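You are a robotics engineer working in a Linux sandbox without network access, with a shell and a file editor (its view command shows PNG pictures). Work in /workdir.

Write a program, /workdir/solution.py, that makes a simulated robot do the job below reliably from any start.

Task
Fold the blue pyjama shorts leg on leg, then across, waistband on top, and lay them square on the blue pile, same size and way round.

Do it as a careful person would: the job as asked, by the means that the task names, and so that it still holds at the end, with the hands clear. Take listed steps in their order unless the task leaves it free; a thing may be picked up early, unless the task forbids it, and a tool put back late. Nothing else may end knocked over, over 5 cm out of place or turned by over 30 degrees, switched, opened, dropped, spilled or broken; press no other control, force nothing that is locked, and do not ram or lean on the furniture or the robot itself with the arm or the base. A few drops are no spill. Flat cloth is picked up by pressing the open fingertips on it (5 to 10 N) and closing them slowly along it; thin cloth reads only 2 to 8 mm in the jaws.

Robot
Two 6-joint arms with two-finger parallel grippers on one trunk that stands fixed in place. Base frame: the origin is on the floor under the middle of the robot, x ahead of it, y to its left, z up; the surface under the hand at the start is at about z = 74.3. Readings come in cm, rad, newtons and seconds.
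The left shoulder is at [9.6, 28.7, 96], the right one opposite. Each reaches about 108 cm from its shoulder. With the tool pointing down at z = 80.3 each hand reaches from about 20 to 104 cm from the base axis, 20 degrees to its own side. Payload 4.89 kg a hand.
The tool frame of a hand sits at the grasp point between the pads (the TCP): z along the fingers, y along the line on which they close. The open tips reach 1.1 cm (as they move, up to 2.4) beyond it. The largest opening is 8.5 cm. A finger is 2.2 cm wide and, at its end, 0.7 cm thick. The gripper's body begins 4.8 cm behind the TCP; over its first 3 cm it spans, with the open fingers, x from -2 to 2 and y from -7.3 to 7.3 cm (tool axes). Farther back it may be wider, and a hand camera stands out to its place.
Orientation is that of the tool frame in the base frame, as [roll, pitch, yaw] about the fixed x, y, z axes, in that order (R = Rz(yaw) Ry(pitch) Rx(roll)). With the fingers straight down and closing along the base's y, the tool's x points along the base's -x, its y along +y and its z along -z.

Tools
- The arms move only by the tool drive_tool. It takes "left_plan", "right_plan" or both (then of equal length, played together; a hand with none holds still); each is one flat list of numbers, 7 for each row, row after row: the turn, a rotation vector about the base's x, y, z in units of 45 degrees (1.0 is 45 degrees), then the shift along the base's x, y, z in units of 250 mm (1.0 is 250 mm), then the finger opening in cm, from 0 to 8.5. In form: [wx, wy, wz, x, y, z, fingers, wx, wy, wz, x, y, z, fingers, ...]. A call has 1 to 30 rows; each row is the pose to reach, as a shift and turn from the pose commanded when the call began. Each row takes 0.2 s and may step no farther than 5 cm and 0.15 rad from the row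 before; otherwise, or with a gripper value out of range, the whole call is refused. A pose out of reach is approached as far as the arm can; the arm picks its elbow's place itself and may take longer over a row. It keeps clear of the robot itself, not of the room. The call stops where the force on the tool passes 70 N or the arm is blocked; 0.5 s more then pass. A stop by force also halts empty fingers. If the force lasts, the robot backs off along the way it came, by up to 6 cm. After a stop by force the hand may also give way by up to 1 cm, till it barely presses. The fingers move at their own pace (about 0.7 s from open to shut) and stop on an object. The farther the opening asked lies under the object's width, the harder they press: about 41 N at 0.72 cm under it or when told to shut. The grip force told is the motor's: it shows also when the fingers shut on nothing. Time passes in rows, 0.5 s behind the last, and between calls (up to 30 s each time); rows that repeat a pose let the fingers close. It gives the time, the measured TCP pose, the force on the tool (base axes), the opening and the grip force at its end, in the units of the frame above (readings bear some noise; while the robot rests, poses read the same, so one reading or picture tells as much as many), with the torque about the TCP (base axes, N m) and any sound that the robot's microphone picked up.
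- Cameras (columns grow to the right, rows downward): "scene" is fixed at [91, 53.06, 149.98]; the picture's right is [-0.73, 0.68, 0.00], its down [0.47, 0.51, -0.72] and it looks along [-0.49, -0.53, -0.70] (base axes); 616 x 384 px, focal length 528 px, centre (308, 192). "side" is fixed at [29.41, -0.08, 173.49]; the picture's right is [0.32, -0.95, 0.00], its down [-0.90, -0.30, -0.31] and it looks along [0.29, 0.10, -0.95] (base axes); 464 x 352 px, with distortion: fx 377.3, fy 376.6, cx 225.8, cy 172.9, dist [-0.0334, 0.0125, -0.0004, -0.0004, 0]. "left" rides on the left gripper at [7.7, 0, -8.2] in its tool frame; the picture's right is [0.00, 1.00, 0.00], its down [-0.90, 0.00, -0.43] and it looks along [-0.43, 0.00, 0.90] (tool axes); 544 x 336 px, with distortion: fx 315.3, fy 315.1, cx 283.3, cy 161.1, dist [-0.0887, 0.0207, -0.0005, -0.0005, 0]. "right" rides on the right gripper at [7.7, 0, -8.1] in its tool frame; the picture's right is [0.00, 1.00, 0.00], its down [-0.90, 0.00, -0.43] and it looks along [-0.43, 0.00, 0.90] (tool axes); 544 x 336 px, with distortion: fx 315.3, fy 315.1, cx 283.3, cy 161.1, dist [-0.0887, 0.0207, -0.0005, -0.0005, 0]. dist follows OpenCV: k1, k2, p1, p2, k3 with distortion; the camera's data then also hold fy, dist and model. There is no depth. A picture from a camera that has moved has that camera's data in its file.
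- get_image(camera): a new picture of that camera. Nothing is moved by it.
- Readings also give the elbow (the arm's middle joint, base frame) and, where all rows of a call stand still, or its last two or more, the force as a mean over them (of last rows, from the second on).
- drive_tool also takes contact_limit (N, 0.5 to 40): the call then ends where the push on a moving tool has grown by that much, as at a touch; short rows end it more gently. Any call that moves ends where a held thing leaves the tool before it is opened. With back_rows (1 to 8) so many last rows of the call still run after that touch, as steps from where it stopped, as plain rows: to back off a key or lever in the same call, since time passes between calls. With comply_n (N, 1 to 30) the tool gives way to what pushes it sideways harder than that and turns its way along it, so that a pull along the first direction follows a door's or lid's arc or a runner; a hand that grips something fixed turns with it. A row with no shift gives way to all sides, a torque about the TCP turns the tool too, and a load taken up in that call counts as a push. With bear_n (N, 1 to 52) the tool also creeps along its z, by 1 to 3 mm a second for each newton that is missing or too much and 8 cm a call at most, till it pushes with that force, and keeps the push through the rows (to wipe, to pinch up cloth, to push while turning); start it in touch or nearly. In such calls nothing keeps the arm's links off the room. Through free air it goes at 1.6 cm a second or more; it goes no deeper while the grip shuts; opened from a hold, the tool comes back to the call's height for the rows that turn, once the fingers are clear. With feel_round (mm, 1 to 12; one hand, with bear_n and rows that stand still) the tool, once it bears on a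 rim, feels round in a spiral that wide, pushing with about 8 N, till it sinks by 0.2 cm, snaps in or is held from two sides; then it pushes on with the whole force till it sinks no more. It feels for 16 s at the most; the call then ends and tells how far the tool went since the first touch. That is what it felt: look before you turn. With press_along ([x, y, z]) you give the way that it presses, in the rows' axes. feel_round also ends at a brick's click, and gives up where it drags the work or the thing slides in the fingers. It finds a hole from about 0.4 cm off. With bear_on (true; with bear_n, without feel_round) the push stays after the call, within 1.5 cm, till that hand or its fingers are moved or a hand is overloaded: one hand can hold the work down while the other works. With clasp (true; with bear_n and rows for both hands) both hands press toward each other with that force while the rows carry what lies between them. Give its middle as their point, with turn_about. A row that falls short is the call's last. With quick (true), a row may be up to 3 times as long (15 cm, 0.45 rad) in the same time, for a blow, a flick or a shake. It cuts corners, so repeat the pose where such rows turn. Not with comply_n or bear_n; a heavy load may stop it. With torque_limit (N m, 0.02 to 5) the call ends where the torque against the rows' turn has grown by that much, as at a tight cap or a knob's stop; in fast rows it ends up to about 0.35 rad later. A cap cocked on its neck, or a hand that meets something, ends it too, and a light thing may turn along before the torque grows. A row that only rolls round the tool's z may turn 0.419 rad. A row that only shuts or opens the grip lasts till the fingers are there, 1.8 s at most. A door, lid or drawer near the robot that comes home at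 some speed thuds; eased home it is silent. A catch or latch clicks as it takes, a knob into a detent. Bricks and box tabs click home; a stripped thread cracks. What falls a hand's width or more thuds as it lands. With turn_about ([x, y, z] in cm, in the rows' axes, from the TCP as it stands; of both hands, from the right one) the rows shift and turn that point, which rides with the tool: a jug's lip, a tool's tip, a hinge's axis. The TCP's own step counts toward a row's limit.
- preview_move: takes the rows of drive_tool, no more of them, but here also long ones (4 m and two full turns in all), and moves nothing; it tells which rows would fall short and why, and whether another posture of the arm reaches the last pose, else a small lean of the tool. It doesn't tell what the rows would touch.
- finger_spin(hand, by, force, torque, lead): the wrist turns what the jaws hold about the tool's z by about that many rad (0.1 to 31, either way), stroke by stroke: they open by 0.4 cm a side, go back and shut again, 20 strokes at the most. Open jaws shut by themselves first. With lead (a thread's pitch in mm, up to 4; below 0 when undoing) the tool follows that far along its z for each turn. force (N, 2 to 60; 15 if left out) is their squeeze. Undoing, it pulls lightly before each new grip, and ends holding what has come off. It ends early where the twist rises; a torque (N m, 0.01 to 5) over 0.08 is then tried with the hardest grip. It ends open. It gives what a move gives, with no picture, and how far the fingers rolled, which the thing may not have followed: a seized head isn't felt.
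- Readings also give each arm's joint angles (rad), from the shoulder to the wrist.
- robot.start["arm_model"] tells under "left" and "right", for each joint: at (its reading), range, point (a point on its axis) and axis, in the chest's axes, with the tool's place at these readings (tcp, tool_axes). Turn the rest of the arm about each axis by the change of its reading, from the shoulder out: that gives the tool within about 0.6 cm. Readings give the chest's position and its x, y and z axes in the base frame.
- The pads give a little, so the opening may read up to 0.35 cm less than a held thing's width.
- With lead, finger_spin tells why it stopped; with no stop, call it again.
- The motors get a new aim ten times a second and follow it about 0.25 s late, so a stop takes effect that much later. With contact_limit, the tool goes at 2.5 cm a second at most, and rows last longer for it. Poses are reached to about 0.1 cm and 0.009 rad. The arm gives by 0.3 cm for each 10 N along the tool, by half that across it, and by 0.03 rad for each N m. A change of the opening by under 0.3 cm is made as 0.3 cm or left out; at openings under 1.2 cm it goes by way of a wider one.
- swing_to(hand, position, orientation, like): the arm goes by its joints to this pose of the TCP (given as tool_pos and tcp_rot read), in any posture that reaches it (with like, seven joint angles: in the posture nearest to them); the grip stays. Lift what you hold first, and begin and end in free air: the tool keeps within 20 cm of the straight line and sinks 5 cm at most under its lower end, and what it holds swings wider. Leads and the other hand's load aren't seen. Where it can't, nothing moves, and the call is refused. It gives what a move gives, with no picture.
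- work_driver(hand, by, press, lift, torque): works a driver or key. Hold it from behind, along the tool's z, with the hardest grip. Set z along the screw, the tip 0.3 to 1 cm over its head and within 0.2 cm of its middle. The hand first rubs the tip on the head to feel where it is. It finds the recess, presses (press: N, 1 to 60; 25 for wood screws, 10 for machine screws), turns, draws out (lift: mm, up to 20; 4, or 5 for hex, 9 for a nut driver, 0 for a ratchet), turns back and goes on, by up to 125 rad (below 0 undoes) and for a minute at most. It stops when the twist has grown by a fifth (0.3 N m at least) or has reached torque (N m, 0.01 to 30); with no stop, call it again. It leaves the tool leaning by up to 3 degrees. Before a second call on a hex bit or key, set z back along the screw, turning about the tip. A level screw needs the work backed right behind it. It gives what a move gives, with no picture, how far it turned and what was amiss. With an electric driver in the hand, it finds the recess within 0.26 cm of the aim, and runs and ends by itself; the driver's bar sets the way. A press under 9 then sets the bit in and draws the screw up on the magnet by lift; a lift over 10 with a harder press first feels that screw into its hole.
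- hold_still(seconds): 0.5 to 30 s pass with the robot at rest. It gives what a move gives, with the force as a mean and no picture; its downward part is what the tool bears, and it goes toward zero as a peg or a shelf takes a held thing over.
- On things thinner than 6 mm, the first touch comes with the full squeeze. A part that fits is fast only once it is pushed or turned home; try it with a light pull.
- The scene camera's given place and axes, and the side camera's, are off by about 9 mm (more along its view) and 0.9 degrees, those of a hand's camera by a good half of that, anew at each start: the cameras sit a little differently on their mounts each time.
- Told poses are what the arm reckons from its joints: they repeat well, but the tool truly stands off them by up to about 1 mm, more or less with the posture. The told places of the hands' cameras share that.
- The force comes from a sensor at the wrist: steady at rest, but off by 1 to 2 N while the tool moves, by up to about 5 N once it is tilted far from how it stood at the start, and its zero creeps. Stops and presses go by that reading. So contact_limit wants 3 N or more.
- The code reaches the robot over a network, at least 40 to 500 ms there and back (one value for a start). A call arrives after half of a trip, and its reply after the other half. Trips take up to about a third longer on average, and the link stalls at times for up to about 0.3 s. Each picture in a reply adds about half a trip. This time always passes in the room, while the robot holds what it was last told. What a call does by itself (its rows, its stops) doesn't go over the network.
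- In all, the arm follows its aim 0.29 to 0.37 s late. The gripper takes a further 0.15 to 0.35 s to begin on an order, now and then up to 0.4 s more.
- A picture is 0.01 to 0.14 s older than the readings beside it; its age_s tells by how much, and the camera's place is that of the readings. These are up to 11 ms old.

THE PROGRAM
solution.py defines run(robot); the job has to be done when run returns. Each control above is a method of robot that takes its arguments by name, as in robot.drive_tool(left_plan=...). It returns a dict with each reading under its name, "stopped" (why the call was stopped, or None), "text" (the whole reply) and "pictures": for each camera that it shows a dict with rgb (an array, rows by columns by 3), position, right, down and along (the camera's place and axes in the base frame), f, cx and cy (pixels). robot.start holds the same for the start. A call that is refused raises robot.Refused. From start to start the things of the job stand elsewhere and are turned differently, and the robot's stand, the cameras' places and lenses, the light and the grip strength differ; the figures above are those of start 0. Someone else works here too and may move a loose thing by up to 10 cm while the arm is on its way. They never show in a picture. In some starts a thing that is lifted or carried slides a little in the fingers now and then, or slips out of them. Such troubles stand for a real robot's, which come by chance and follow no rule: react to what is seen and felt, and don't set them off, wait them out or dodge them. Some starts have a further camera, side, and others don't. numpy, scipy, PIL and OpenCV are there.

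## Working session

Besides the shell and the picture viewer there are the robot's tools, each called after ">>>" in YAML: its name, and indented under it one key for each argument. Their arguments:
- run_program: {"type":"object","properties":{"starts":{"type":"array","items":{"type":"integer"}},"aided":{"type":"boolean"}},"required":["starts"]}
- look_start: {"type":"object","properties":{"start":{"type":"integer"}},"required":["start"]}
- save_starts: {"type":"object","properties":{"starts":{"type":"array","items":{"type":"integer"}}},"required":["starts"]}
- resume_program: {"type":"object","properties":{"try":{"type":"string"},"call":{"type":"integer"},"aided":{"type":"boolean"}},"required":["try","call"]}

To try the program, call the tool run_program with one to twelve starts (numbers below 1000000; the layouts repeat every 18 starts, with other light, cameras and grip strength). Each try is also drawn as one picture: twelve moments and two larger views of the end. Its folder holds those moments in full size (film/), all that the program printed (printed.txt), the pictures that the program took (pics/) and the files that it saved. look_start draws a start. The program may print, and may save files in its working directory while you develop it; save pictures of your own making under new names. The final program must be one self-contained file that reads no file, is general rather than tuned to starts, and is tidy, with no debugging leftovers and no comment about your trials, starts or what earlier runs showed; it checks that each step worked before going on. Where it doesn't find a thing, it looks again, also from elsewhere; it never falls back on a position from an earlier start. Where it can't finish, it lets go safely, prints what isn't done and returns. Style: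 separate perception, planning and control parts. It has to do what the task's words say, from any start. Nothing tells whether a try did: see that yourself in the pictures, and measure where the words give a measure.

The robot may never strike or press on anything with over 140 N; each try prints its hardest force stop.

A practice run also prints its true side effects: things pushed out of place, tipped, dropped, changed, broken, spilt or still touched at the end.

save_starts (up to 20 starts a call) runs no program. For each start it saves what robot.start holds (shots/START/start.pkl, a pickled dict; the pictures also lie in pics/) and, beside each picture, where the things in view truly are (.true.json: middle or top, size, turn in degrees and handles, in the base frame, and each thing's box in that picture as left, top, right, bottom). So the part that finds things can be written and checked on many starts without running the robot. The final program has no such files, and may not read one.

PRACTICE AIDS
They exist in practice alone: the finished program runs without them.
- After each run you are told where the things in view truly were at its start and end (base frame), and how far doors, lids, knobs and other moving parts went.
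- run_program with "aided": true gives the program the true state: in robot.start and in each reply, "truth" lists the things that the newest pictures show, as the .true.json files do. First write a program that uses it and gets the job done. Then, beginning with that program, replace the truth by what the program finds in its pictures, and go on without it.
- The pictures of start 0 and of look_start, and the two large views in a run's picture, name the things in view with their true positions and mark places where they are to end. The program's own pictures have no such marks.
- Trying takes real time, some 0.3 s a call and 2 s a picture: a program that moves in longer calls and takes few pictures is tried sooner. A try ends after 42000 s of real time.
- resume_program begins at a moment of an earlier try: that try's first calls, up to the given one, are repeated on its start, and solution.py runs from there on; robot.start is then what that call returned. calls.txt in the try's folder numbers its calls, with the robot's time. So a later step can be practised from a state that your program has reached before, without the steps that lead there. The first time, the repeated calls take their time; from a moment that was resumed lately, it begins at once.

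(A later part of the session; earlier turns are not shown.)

```bash
cd /workdir && ls dev runs | head -150 && wc -l dev/*.py
```

```text
dev:
base.py
e1.py
e2.py
e3.py
e4.py
e5.py
lg.py
lib.py
m.jpg
m.py
m1.jpg
o.py
p.py
scene0.jpg
scene1.jpg
sheet.py
side0.jpg
side1.jpg
t1.py
t2.py
truths.py
vis.py
x.py
x2.py

runs:
002_start0
003_start0
004_start0
004_start1
004_start10
004_start7
006_start105
006_start123
006_start141
006_start15
006_start159
006_start177
006_start195
006_start213
006_start33
006_start51
006_start69
006_start87
007_start1
007_start11
007_start12
007_start13
007_start14
007_start16
007_start17
007_start2
007_start4
007_start6
007_start7
007_start9
   60 dev/base.py
   16 dev/e1.py
   21 dev/e2.py
   56 dev/e3.py
  108 dev/e4.py
   18 dev/e5.py
   10 dev/lg.py
    4 dev/lib.py
   11 dev/m.py
   18 dev/o.py
   16 dev/p.py
   15 dev/sheet.py
    7 dev/t1.py
   16 dev/t2.py
   10 dev/truths.py
   19 dev/vis.py
   24 dev/x.py
   43 dev/x2.py
  472 total
```

```bash
cd /workdir && cat dev/base.py dev/vis.py dev/x.py dev/x2.py
```

```text
import numpy as np, cv2, pickle, time, json
from scipy.spatial.transform import Rotation as Rot

HANDS = ("left", "right")
DOWN = np.diag([-1.0, 1.0, -1.0])

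def Rz(a): return Rot.from_rotvec([0, 0, np.radians(a)]).as_matrix()
def Ry(a): return Rot.from_rotvec([0, np.radians(a), 0]).as_matrix()
def Rx(a): return Rot.from_rotvec([np.radians(a), 0, 0]).as_matrix()

class Arms:
    def __init__(s, robot):
        s.robot = robot; s.last = robot.start; s.n = 0
        s.pos = {h: np.array(s.last[h + "_tool_pos"], float) for h in HANDS}
        s.rot = {h: Rot.from_euler("xyz", s.last[h + "_tcp_rot"]).as_matrix() for h in HANDS}
        s.grip = {h: (float(np.clip(s.last[h + "_opening"], 0, 8.5)) if s.last[h+"_gripper_force"] < 5 else 0.0) for h in HANDS}
        s.t0 = time.time()
    def save(s, tag, r=None):
        r = r or s.last
        pickle.dump(r, open(f"r{s.n:03d}_{tag}.pkl", "wb")); s.n += 1
    def report(s, tag=""):
        r = s.last
        print(f"[{tag}] t={r['t']} real={time.time()-s.t0:.0f} stop={r['stopped']} pics={list(r.get('pictures',{}))}")
        for h in HANDS:
            print("   ", h, r[h+"_tool_pos"], "F", r[h+"_contact_force"], "open", r[h+"_opening"], r[h+"_gripper_force"])
    def truth(s, r):
        for t in r.get("truth", []) if isinstance(r.get("truth", []), list) else r["truth"]["things"]:
            if "lies_open" in t: print("    truth", {k: v for k, v in t.items() if k not in ("box", "name")})
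    def look(s, cam, tag=""):
        r = s.robot.get_image(camera=cam); s.save(cam + "_" + tag, r); s.truth(r); return r
    def play(s, rows, **kw):
        n = len(next(iter(rows.values())))
        for a in range(0, n, 30):
            plans = {}
            for h, rr in rows.items():
                p = []
                for pos, rot, g in rr[a:a + 30]:
                    w = Rot.from_matrix(rot @ s.rot[h].T).as_rotvec() / (np.pi / 4)
                    p += [*w, *((pos - s.pos[h]) / 25), g]
                plans[h + "_plan"] = [float(v) for v in p]
            s.last = s.robot.drive_tool(**plans, **kw)
            for h, rr in rows.items():
                s.pos[h], s.rot[h], s.grip[h] = rr[a:a + 30][-1]
            if s.last["stopped"] or "bear_n" in kw:
                for h in rows: s.pos[h] = np.array(s.last[h + "_tool_pos"], float)
            if s.last["stopped"]: break
        return s.last
    def move(s, step=4.5, turn=0.14, n=None, hold=0, kw={}, **goals):
        G = {}; N = 1
        for h, (p, R, g) in goals.items():
            p = s.pos[h] if p is None else np.array(p, float)
            R = s.rot[h] if R is None else R
            g = s.grip[h] if g is None else g
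            w = Rot.from_matrix(R @ s.rot[h].T).as_rotvec()
            N = max(N, int(np.ceil(np.linalg.norm(p - s.pos[h]) / step)), int(np.ceil(np.linalg.norm(w) / turn)))
            G[h] = (p, w, g)
        N = max(N, n or 1)
        rows = {h: [(s.pos[h] + (p - s.pos[h]) * u, Rot.from_rotvec(w * u).as_matrix() @ s.rot[h], s.grip[h] + (g - s.grip[h]) * u)
                    for u in list(np.arange(1, N + 1) / N) + [1.0] * hold] for h, (p, w, g) in G.items()}
        return s.play(rows, **kw)
def project(pic, P):
    d = np.asarray(P, float) - pic["position"]
    z = d @ pic["along"]; z = np.where(z > 1e-3, z, np.nan)
    x, y = d @ pic["right"] / z, d @ pic["down"] / z
    k1, k2, p1, p2, k3 = pic.get("dist", np.zeros(5))
    r = x * x + y * y; g = 1 + r * (k1 + r * (k2 + r * k3))
    u = x * g + 2 * p1 * x * y + p2 * (r + 2 * x * x); v = y * g + p1 * (r + 2 * y * y) + 2 * p2 * x * y
    return np.stack([pic["f"] * u + pic["cx"], pic.get("fy", pic["f"]) * v + pic["cy"]], -1)
def rays(pic, uv):
    K = np.array([[pic["f"], 0, pic["cx"]], [0, pic.get("fy", pic["f"]), pic["cy"]], [0, 0, 1.0]])
    n = cv2.undistortPoints(np.asarray(uv, float).reshape(-1, 1, 2), K, np.asarray(pic.get("dist", np.zeros(5)), float)).reshape(-1, 2)
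    d = n[:, :1] * pic["right"] + n[:, 1:] * pic["down"] + pic["along"]
    return d / np.linalg.norm(d, axis=1, keepdims=True)
def onplane(pic, uv, z):
    d = rays(pic, uv); return pic["position"] + d * ((z - pic["position"][2]) / d[:, 2:])
def ortho(pic, z, x0, x1, y0, y1, res=0.2):
    X, Y = np.meshgrid(np.arange(x0, x1, res), np.arange(y0, y1, res), indexing="ij")
    uv = np.nan_to_num(project(pic, np.stack([X, Y, np.full_like(X, z)], -1)), nan=-1).astype(np.float32)
    return cv2.remap(pic["rgb"], uv[..., 0], uv[..., 1], cv2.INTER_LINEAR)

def tip_reach(w): return -3.3 + np.sqrt(5.7**2 - (w / 2 - 0.6)**2)
def blue(rgb):
    im = cv2.GaussianBlur(rgb.astype(np.float32), (0, 0), 0.8)
    m = ((im[..., 2] - im[..., 0]) / (im[..., 2] + im[..., 0] + 8) > 0.18).astype(np.uint8)
    return cv2.morphologyEx(m, cv2.MORPH_OPEN, np.ones((3, 3), np.uint8))
def cam_pose(eye, target, up_hint):
    al = np.array(target, float) - eye; al /= np.linalg.norm(al)
    dn = np.array(up_hint, float); dn = dn - al * (dn @ al); dn /= np.linalg.norm(dn)
    C = np.c_[np.cross(dn, al), dn, al]
    T = np.array([[0, 1, 0], [-0.9016, 0, -0.4326], [-0.4326, 0, 0.9016]]).T
    R = Rot.from_matrix(C @ T.T).as_matrix()
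    return np.array(eye, float) - R @ [7.7, 0, -8.2], R
def down_closing(d, near=0):
    a = np.degrees(np.arctan2(d[1], d[0])) - 90
    return Rz((a - near + 90) % 180 - 90 + near) @ DOWN
def shorts(r): return [t for t in r["truth"] if "lies_open" in t][0]
def pinch(a, Z, w=4.0, force=6, above=1.5, **at):
    a.move(**{h: ([p[0], p[1], Z + 9], R, w) for h, (p, R) in at.items()})
    a.move(**{h: ([p[0], p[1], Z + tip_reach(w) + above], R, w) for h, (p, R) in at.items()}, step=3)
    for h, (p, R) in at.items():
        a.move(**{h: ([p[0], p[1], Z + tip_reach(w) - 0.5], R, w)}, step=0.4, kw=dict(contact_limit=force))
    a.report("touch")
    a.move(**{h: (a.pos[h] - [0, 0, 0.1], None, 0) for h in at}, n=5, hold=1); a.report("shut")

import builtins
def print(*a):
    with open("log.txt", "a") as f: builtins.print(*a, file=f)
def unit(v): v = np.array(v, float); return v / np.linalg.norm(v)
def perp(v): return np.array([-v[1], v[0]])
def P3(p, z): return np.array([p[0], p[1], z], float)
BASE = {"left": np.array([6, 42, 96.0]), "right": np.array([6, -42, 96.0])}
def ik(h, p, R):
    z = R[:, 2]; wc = p - 24.2 * z - BASE[h]; lat = -13.4 if h == "left" else 13.4
    phi = np.arctan2(wc[1], wc[0]) - np.arcsin(lat / np.hypot(*wc[:2]))
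    n = np.array([-np.sin(phi), np.cos(phi), 0]); a5 = unit(np.cross(z, n))
    w1 = wc - 10 * a5 - lat * n
    return np.linalg.norm(w1), np.arctan2(a5 @ R[:, 1], -a5 @ R[:, 0])
def heading(h, p): return np.degrees(np.arctan2(p[1] - BASE[h][1], p[0] - 6))
def reachable(h, p, R):
    az = heading(h, p)
    for t in range(0, 91, 3):
        Q = Rz(az) @ Ry(-t) @ Rz(-az) @ R
        if ik(h, np.array(p, float), Q)[0] < 79: break
    return Q
def turn(ax, deg): return Rot.from_rotvec(P3(unit(ax), 0) * np.radians(deg)).as_matrix()
def pinch2(a, Z, style, force=5, **at):
    """at: hand=(point, R, opening, cloth thickness)"""
    top = lambda p, R, w, z: P3(p, z) - R[:, 2] * tip_reach(w)
    a.move(**{h: (top(p, R, w, Z + 7), R, w) for h, (p, R, w, t) in at.items()})
    a.move(**{h: (top(p, R, w, Z + t + 1.5), R, w) for h, (p, R, w, t) in at.items()}, step=3)
    F0 = {h: a.last[h + "_contact_force"][2] for h in at}
    for h, (p, R, w, t) in at.items():
        a.move(**{h: (top(p, R, w, Z - 0.3), R, w)}, step=0.4, kw=dict(contact_limit=3.5))
    a.report("touch")
    F = {h: a.last[h + "_contact_force"][2] - F0[h] for h in at}
    rows = {}
    for h, (p, R, w, t) in at.items():
        p0 = a.pos[h] - [0, 0, 0.03 * (force - F[h])]; up = lambda v: p0 + [0, 0, tip_reach(v) - tip_reach(w) - abs(R[2, 1]) * (w - v) / 2 * 0.3]
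        if style == 0: ws = [w, 0, 0, 0]
        elif style == 1: ws = [w] + list(np.linspace(w, 1.5, 4)[1:]) + [0, 0, 0]
        else: ws = [w] + list(np.linspace(w, 1.5, 9)[1:]) + [0, 0, 0]
        rows[h] = [(up(v), Rz(0.8 * (i % 2)) @ R, v) for i, v in enumerate(ws)]
    a.play(rows); a.report("shut")
    a.move(**{h: (a.pos[h] + [0, 0, 0.4], None, 0) for h in at}, n=2); a.report("eased")
def check(a):
    if a.last["stopped"] and "limit" in a.last["stopped"]: raise RuntimeError(a.last["stopped"])
```

```bash
cd /workdir && cat dev/e4.py; cat dev/e5.py; cat dev/lib.py dev/o.py dev/p.py dev/m.py dev/lg.py
```

```text
SIG = [22.35, 89.76, 87.66, 95.93, 92.1, 90.33, 95.99, 17.45, 87.4, 82.75, 33.76, 75.76]
def run(robot):
    try: go(robot)
    except Exception as e:
        import traceback; print(traceback.format_exc()); builtins.print(repr(e))
def go(robot):
    a = Arms(robot); T = shorts(robot.start); Z = 74.3
    k = int(np.argmin(abs(np.array(SIG) - robot.start["pictures"]["scene"]["position"][0]))); style, var = k % 3, k // 3
    print("style", style, "var", var)
    V = Ry(25.6) @ DOWN; H = np.array([58, 10.0]); g = np.array(T["neck"])[:2] + [0, -[0, 1, 2][style]]
    dc = lambda h, p, d: down_closing(d, heading(h, p))
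    a.move(right=(*cam_pose([H[0], H[1] - 45, Z + 32], [H[0], H[1], Z + 22], [0, 0, 1]), None), left=([g[0], g[1], Z + 16], DOWN, 4))
    pinch2(a, Z, style, 4, left=(g, DOWN, 4, 2.5))
    a.move(left=(P3(H, Z + 62), reachable("left", P3(H, Z + 62), DOWN), None), hold=2); a.report("up")
    low = lowest(a, "left", "right"); assert Z - 2 < low[2] < Z + 35
    z = a.pos["left"][2] - (low[2] - Z) + 3
    a.move(left=(P3(H, z), None, None))
    a.move(left=([H[0], H[1] + 30, z - 24], DOWN, None), right=([H[0] + 5, H[1], Z + 28], V, 8.5), step=3.5)
    t, inn = tip(a, "right", Z, H + [0, 5], np.array([0, -1.0]))
    RA = dc("right", t, perp(inn))
    pinch2(a, Z, style, right=(t + 2.2 * inn, RA, 5, 0.4))
    a.move(left=(None, None, 8.5))
    H2 = H + [0, 14]; top = P3(H2, Z + 74)
    a.move(right=(top, reachable("right", top, RA), None), left=([H2[0] + 5, H2[1] + 25, Z + 28], V, 8.5), hold=2); a.report("up")
    assert a.last["right_opening"] > 0.05
    a.move(right=([H2[0], H2[1] - 34, Z + 44], RA, None), left=([H2[0] + 5, H2[1], Z + 28], V, 8.5), step=3.5)
    t, inn = tip(a, "left", Z, H2 - [0, 5], np.array([0, 1.0]))
    pinch2(a, Z, style, left=(t + 2.2 * inn, dc("left", t, perp(inn)), 5, 0.4))
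    def carry(L, Rr, lean=None, **kw):
        G = {}
        for h, p in (("left", L), ("right", Rr)):
            R = reachable(h, p, R0[h] if lean is None else lean @ R0[h]); G[h] = (np.array(p, float) - 2.4 * R[:, 2], R, None)
        a.move(**G, **kw); check(a)
    def letgo(way, tag, eye):
        a.move(left=(None, None, 2.5), right=(None, None, 2.5))
        a.play({h: [(a.pos[h] + P3(np.array(way) * s, z), a.rot[h], 2.5) for s, z in ((1.5, 0.2), (3, 0.6), (3.5, 4), (3, 8), (0, 11))] for h in HANDS}); check(a)
        a.move(left=(P3(eye, Z + 50), reachable("left", P3(eye, Z + 50), Ry(10) @ DOWN), 8.5), right=([55, -30, Z + 30], DOWN, 8.5))
        print("LOOK", tag); r = a.look("left", tag); a.report(tag); T = shorts(r)
        return np.array(T["own_corners"])[:, :2], np.array(T["neck"])[:2], r["pictures"]["left"]
    def held():
        a.report("lifted"); assert min(a.last[h + "_opening"] for h in HANDS) > 0.05
    def taut(x, y, z, s1):
        a.move(left=(a.pos["left"] + [0, s1, 0], None, None), right=(a.pos["right"] - [0, s1, 0], None, None), step=0.5, kw=dict(contact_limit=3)); a.report("taut")
        return (a.pos["left"] + 2.4 * a.rot["left"][:, 2] - a.pos["right"] - 2.4 * a.rot["right"][:, 2])[1] / 2
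    R0 = dict(left=a.rot["left"], right=RA)
    carry([46, 48, Z + 44], [46, -6, Z + 44]); held()
    s = taut(46, 21, Z + 44, 8) - 1
    carry([82, 21 + s, Z + 2], [82, 21 - s, Z + 2])
    C, N, pic = letgo([1, 0], "lay1", [62, 21])
    i = int(np.argmax(C[:2, 1])); mid = C.mean(0)
    def inward(pic, t):
        v, u = np.nonzero(blue(pic["rgb"])); P = onplane(pic, np.c_[u, v], Z + 0.6)[:, :2]
        return unit(P[np.linalg.norm(P - t, axis=1) < 6].mean(0) - t)
    at = {}
    for h, t in (("left", C[i]), ("right", C[1 - i])):
        inn = inward(pic, t); at[h] = (t + 2.2 * inn, dc(h, t, perp(inn)), 5, 0.4)
    pinch2(a, Z, style, **at); R0 = dict(a.rot)
    carry([46, 20 + 27.5, Z + 46], [46, 20 - 27.5, Z + 46], hold=2); held(); a.look("scene")
    carry([86, 18 + 27.5, Z + 2], [86, 18 - 27.5, Z + 2])
    C, N, pic = letgo([1, 0], "layAB", [62, 19])
    i = 2 + int(np.argmax(C[2:, 1])); e = unit(C[i] - C[5 - i]); n = -perp(e)
    pinch2(a, Z, style, left=(C[i] - 1.8 * e + 1.0 * n, dc("left", C[i], n), 5, 0.4), right=(C[5 - i] + 1.8 * e + 1.0 * n, dc("right", C[5 - i], n), 5, 0.4)); R0 = dict(a.rot)
    carry([43, 16 + 15.5, Z + 52], [43, 16 - 15.5, Z + 52]); held()
    s = taut(43, 16, Z + 52, 5) - 0.3; a.look("scene")
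    carry([88, 16 + s, Z + 3], [88, 16 - s, Z + 3], step=4)
    carry([90, 16 + s, Z + 0.8], [90, 16 - s, Z + 0.8])
    C, N, pic = letgo([0.8, 0], "layWW", [62, 16])
    # fold 1
    W = C[2:].mean(0); ax = unit(W - C[:2].mean(0)); e = perp(ax)
    assert np.linalg.norm(C[2] - C[3]) > 33
    S, U = np.meshgrid(np.arange(30, 55, 0.5), np.arange(-8, 8, 0.2), indexing="ij")
    Q = W - S[..., None] * ax + U[..., None] * e; uv = project(pic, np.dstack([Q, np.full(S.shape, Z + 0.5)])).astype(np.float32)
    M = cv2.remap(blue(pic["rgb"]), uv[..., 0], uv[..., 1], 0); gap = (M == 0).sum(1) * 0.2; print("gap", gap)
    j = max([j for j in range(len(gap)) if gap[j] < 4.5 and gap[min(j + 4, len(gap) - 1)] < 8] or [0])
    q = Q[j][M[j] == 0].mean(0) if gap[j] else Q[j, 40]
    def edge(h, t, inn, thick):
        if var < 2:
            R = dc(h, t, perp(inn)); p, w = t + 2.2 * inn, 6
            if ik(h, P3(p, Z + 9), R)[0] > 79: R = turn(perp(inn), 15) @ R
        else:
            R = dc(h, t, inn); p, w = t + 1.3 * inn, 5
            if var == 2: R = turn(perp(inn), -np.degrees(thick / 5)) @ R
        return p, R, w, thick
    force = 12 if var == 1 else 5
    pinch2(a, Z, style, force, left=edge("left", W, -ax, 0.4), right=(q, dc("right", q, e), 8, 0.4)); R0 = dict(a.rot)
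    a.look("left", "pinch1"); a.look("right", "pinch1")
    tips = {h: a.pos[h] + 2.4 * a.rot[h][:, 2] for h in HANDS}; d = np.linalg.norm(tips["left"] - tips["right"])
    carry([89, 8, Z + 30], [89 - d, 8, Z + 30], step=3.5); held(); a.look("scene", "hang1")
    carry([89, 38, Z + 1.2], [89 - d, 38, Z + 1.2], lean=Rx(-25), step=3)
    C, N, pic = letgo([0, 1], "fold1", [62, 24])
    # fold 2
    W = C[2:].mean(0); e = unit(N - W); ax = np.array([1.0, 0]); e = perp(ax)
    U = np.arange(-20, 30, 0.2); Q = W - 27.3 * ax + U[:, None] * e; uv = project(pic, np.c_[Q, np.full(len(Q), Z + 0.8)]).astype(np.float32)
    M = cv2.remap(blue(pic["rgb"]), uv[None, :, 0], uv[None, :, 1], 0)[0]; on = Q[M > 0]
    pinch2(a, Z, style, force, left=edge("left", on[-1], -e, 0.8), right=edge("right", on[0], e, 0.8)); R0 = dict(a.rot)
    a.look("left", "pinch2"); a.look("right", "pinch2")
    tips = {h: a.pos[h] + 2.4 * a.rot[h][:, 2] for h in HANDS}; d = np.linalg.norm(tips["left"] - tips["right"])
    carry(tips["left"] + [0, 0, 33], tips["right"] + [0, 0, 33], step=3.5); held(); a.look("scene", "hang2")
    pc = np.array([64.6, -38.2]); v = np.array([np.cos(np.radians(16)), np.sin(np.radians(16))]); u = perp(v)
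    L = pc + u * (15.3 - 2.0) - v * 11.5; R = L - u * d; ZP = 77.5
    carry(P3(L + 26 * v, ZP + 28), P3(R + 26 * v, ZP + 28), hold=3)
    carry(P3(L, ZP + 1.8), P3(R, ZP + 1.8), lean=turn(u, -30), step=2.5)
    a.look("right", "down")
    a.move(left=(None, None, 2.5), right=(None, None, 2.5))
    a.play({h: [(a.pos[h] + P3(-v * s, z), a.rot[h], 2.5) for s, z in ((1.5, 0.4), (3, 1), (4, 4), (4, 8), (4, 12))] for h in HANDS})
    a.move(left=([55, 25, Z + 30], DOWN, 8.5), right=(P3(pc + [5, 0], Z + 35), V, 8.5))
    print("LOOK end"); a.look("right", "end"); a.report("end")

def run(robot):
    a = Arms(robot); T = shorts(robot.start); Z = T["centre"][2] - 2.6
    c = {"left": np.array(T["centre"][:2])}
    def both(tag):
        for h in HANDS: r = a.look(h, tag)
        a.report(tag); return r
    a.move(left=([55, 30, 128], Ry(22) @ DOWN, 8.5), right=([55, -25, 128], Ry(22) @ DOWN, 8.5)); both("o1")
    a.move(left=([62, 30, 128], Ry(-5) @ DOWN, 8.5), right=([62, -25, 128], Ry(-5) @ DOWN, 8.5)); r = both("o2")
    c["right"] = np.array([t for t in r["truth"] if "folded" in t["name"]][0]["centre"][:2])
    for yaw, z in ((-75, 32), (0, 32), (75, 32), (75, 18), (-75, 18)):
        G = {}
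        for h in HANDS:
            p = P3(c[h], Z + z) + Rz(yaw) @ [-4, 0, 0]; G[h] = (p, reachable(h, p, Rz(yaw) @ DOWN), 8.5)
        a.move(**G); r = both("c")
    print(list(r.keys())); print(r["text"])
    pv = robot.preview_move(left_plan=[0, 0, 0, 0, -1.5, 0, 8.5]); print(pv)
    pv = robot.preview_move(left_plan=[0, 0, 0, 0, 0.2, 0, 8.5]); print(pv)
exec(open('/workdir/dev/base.py').read()); exec(open('/workdir/dev/vis.py').read())
def loadpic(f):
    p={k:(np.array(v,float) if isinstance(v,list) else v) for k,v in json.load(open(f[:-4]+'.json')).items()}
    p['rgb']=cv2.imread(f)[:,:,::-1].copy(); return p
# ortho montage: o.py run tag cols x0 x1 y0 y1 res [starts]
import sys,glob; sys.path.insert(0,'/workdir/dev')
from lib import *
run,tags,cols=sys.argv[1],sys.argv[2].split(','),int(sys.argv[3]); x0,x1,y0,y1,res=map(float,sys.argv[4:9]); ims=[]
ds=sorted(glob.glob(f'/workdir/runs/{run}_*'),key=lambda d:int(d.split('start')[1].split('_')[0]))
for d in ds:
    s=d.split('start')[1]
    if sys.argv[9:] and s not in sys.argv[9:]: continue
    for tag in tags:
      for f in sorted(glob.glob(d+f'/r*_{tag}.pkl')):
        r=pickle.load(open(f,'rb')); p=list(r['pictures'].values())[0]
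        o=ortho(p,75,x0,x1,y0,y1,res).astype(float); o=np.clip(o*245/np.percentile(o.reshape(-1,3),85,axis=0),0,255).astype(np.uint8)[:,:,::-1].copy()
        for t in r.get('truth',[]):
            if 'own_corners' in t:
                for i,c in enumerate(t['own_corners']+[t['neck']]): cv2.circle(o,(int((c[1]-y0)/res),int((c[0]-x0)/res)),3,[(0,0,255),(0,0,255),(0,255,0),(0,255,0),(0,255,255)][i],1)
        o=np.ascontiguousarray(o[::-1,::-1]); cv2.putText(o,s+' '+tag,(4,14),0,0.5,(0,0,200),1); ims.append(o)
while len(ims)%cols: ims.append(ims[0]*0)
cv2.imwrite('/workdir/dev/m.jpg',np.vstack([np.hstack(ims[i:i+cols]) for i in range(0,len(ims),cols)]),[1,92])
# raw montage from pickles: p.py run tags cols scale starts
import sys,glob; sys.path.insert(0,'/workdir/dev')
from lib import *
run,tags,cols,sc=sys.argv[1],sys.argv[2].split(','),int(sys.argv[3]),float(sys.argv[4]); ims=[]
ds=sorted(glob.glob(f'/workdir/runs/{run}_*'),key=lambda d:int(d.split('start')[1].split('_')[0]))
for d in ds:
    s=d.split('start')[1]
    if sys.argv[5:] and s not in sys.argv[5:]: continue
    for f in sorted(glob.glob(d+f'/r*.pkl')):
        if tags!=['all'] and not any(f.endswith('_'+t+'.pkl') for t in tags): continue
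        r=pickle.load(open(f,'rb')); p=list(r['pictures'].values())[0]; o=p['rgb'].astype(float)
        o=np.clip(o*245/np.percentile(o,97).clip(150),0,255).astype(np.uint8)[:,:,::-1]
        if 'left' in r['pictures'] or 'right' in r['pictures']: o=o[::-1,::-1]
        o=cv2.resize(o,(int(544*sc),int(336*sc)),interpolation=cv2.INTER_AREA); cv2.putText(o,s+' '+f.split('/')[-1][1:-4],(4,14),0,0.5,(0,200,255),1); ims.append(o)
while len(ims)%cols: ims.append(ims[0]*0)
cv2.imwrite('/workdir/dev/m.jpg',np.vstack([np.hstack(ims[i:i+cols]) for i in range(0,len(ims),cols)]),[1,92])
import sys,cv2,numpy as np,os
# montage: m.py scale cols files...
sc=float(sys.argv[1]); cols=int(sys.argv[2]); ims=[]
for f in sys.argv[3:]:
    im=cv2.imread(f); im=cv2.resize(im,None,fx=sc,fy=sc,interpolation=cv2.INTER_CUBIC if sc>1 else cv2.INTER_AREA)
    g=float(os.environ.get('G',1.3)); im=np.clip(im*g,0,255).astype(np.uint8)
    cv2.putText(im,os.path.basename(f)[:-4],(4,14),0,0.5,(0,255,255),1); ims.append(im)
H=max(i.shape[0] for i in ims); W=max(i.shape[1] for i in ims)
ims=[cv2.copyMakeBorder(i,0,H-i.shape[0],0,W-i.shape[1],0) for i in ims]
while len(ims)%cols: ims.append(np.zeros((H,W,3),np.uint8))
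cv2.imwrite('/workdir/dev/m.jpg',np.vstack([np.hstack(ims[i:i+cols]) for i in range(0,len(ims),cols)]),[1,92])
import sys,re
for f in sys.argv[2:]:
    L=open(f).read().split('\n'); print(f)
    for i,l in enumerate(L):
        m=re.match(r'\[(\w+)\] t=([\d.]+).*stop=(.*) pics',l)
        if m and re.match(sys.argv[1],m[1]):
            o=[]
            for x in L[i+1:i+3]:
                v=re.findall(r'-?[\d.]+',x); o.append(f"z{float(v[2])-74.3:.2f} F{v[5]} w{v[6]} g{v[7]}" if 'taut' not in m[1] else f"y{v[1]} F{v[4]}")
            print('  ',m[1],m[2],' | '.join(o),'' if m[3]=='None' or 'asked' in m[3] else m[3][:90])
```

```bash
cd /workdir && python dev/p.py 007 o1,o2 4 0.75 1 4 12 16 17 && cp dev/m.jpg dev/m1.jpg && python dev/o.py 006 lay1,layAB,layWW 6 30 105 -20 60 0.27 15 33 51 69 87 105 123 141
```

```text
(no output)
```

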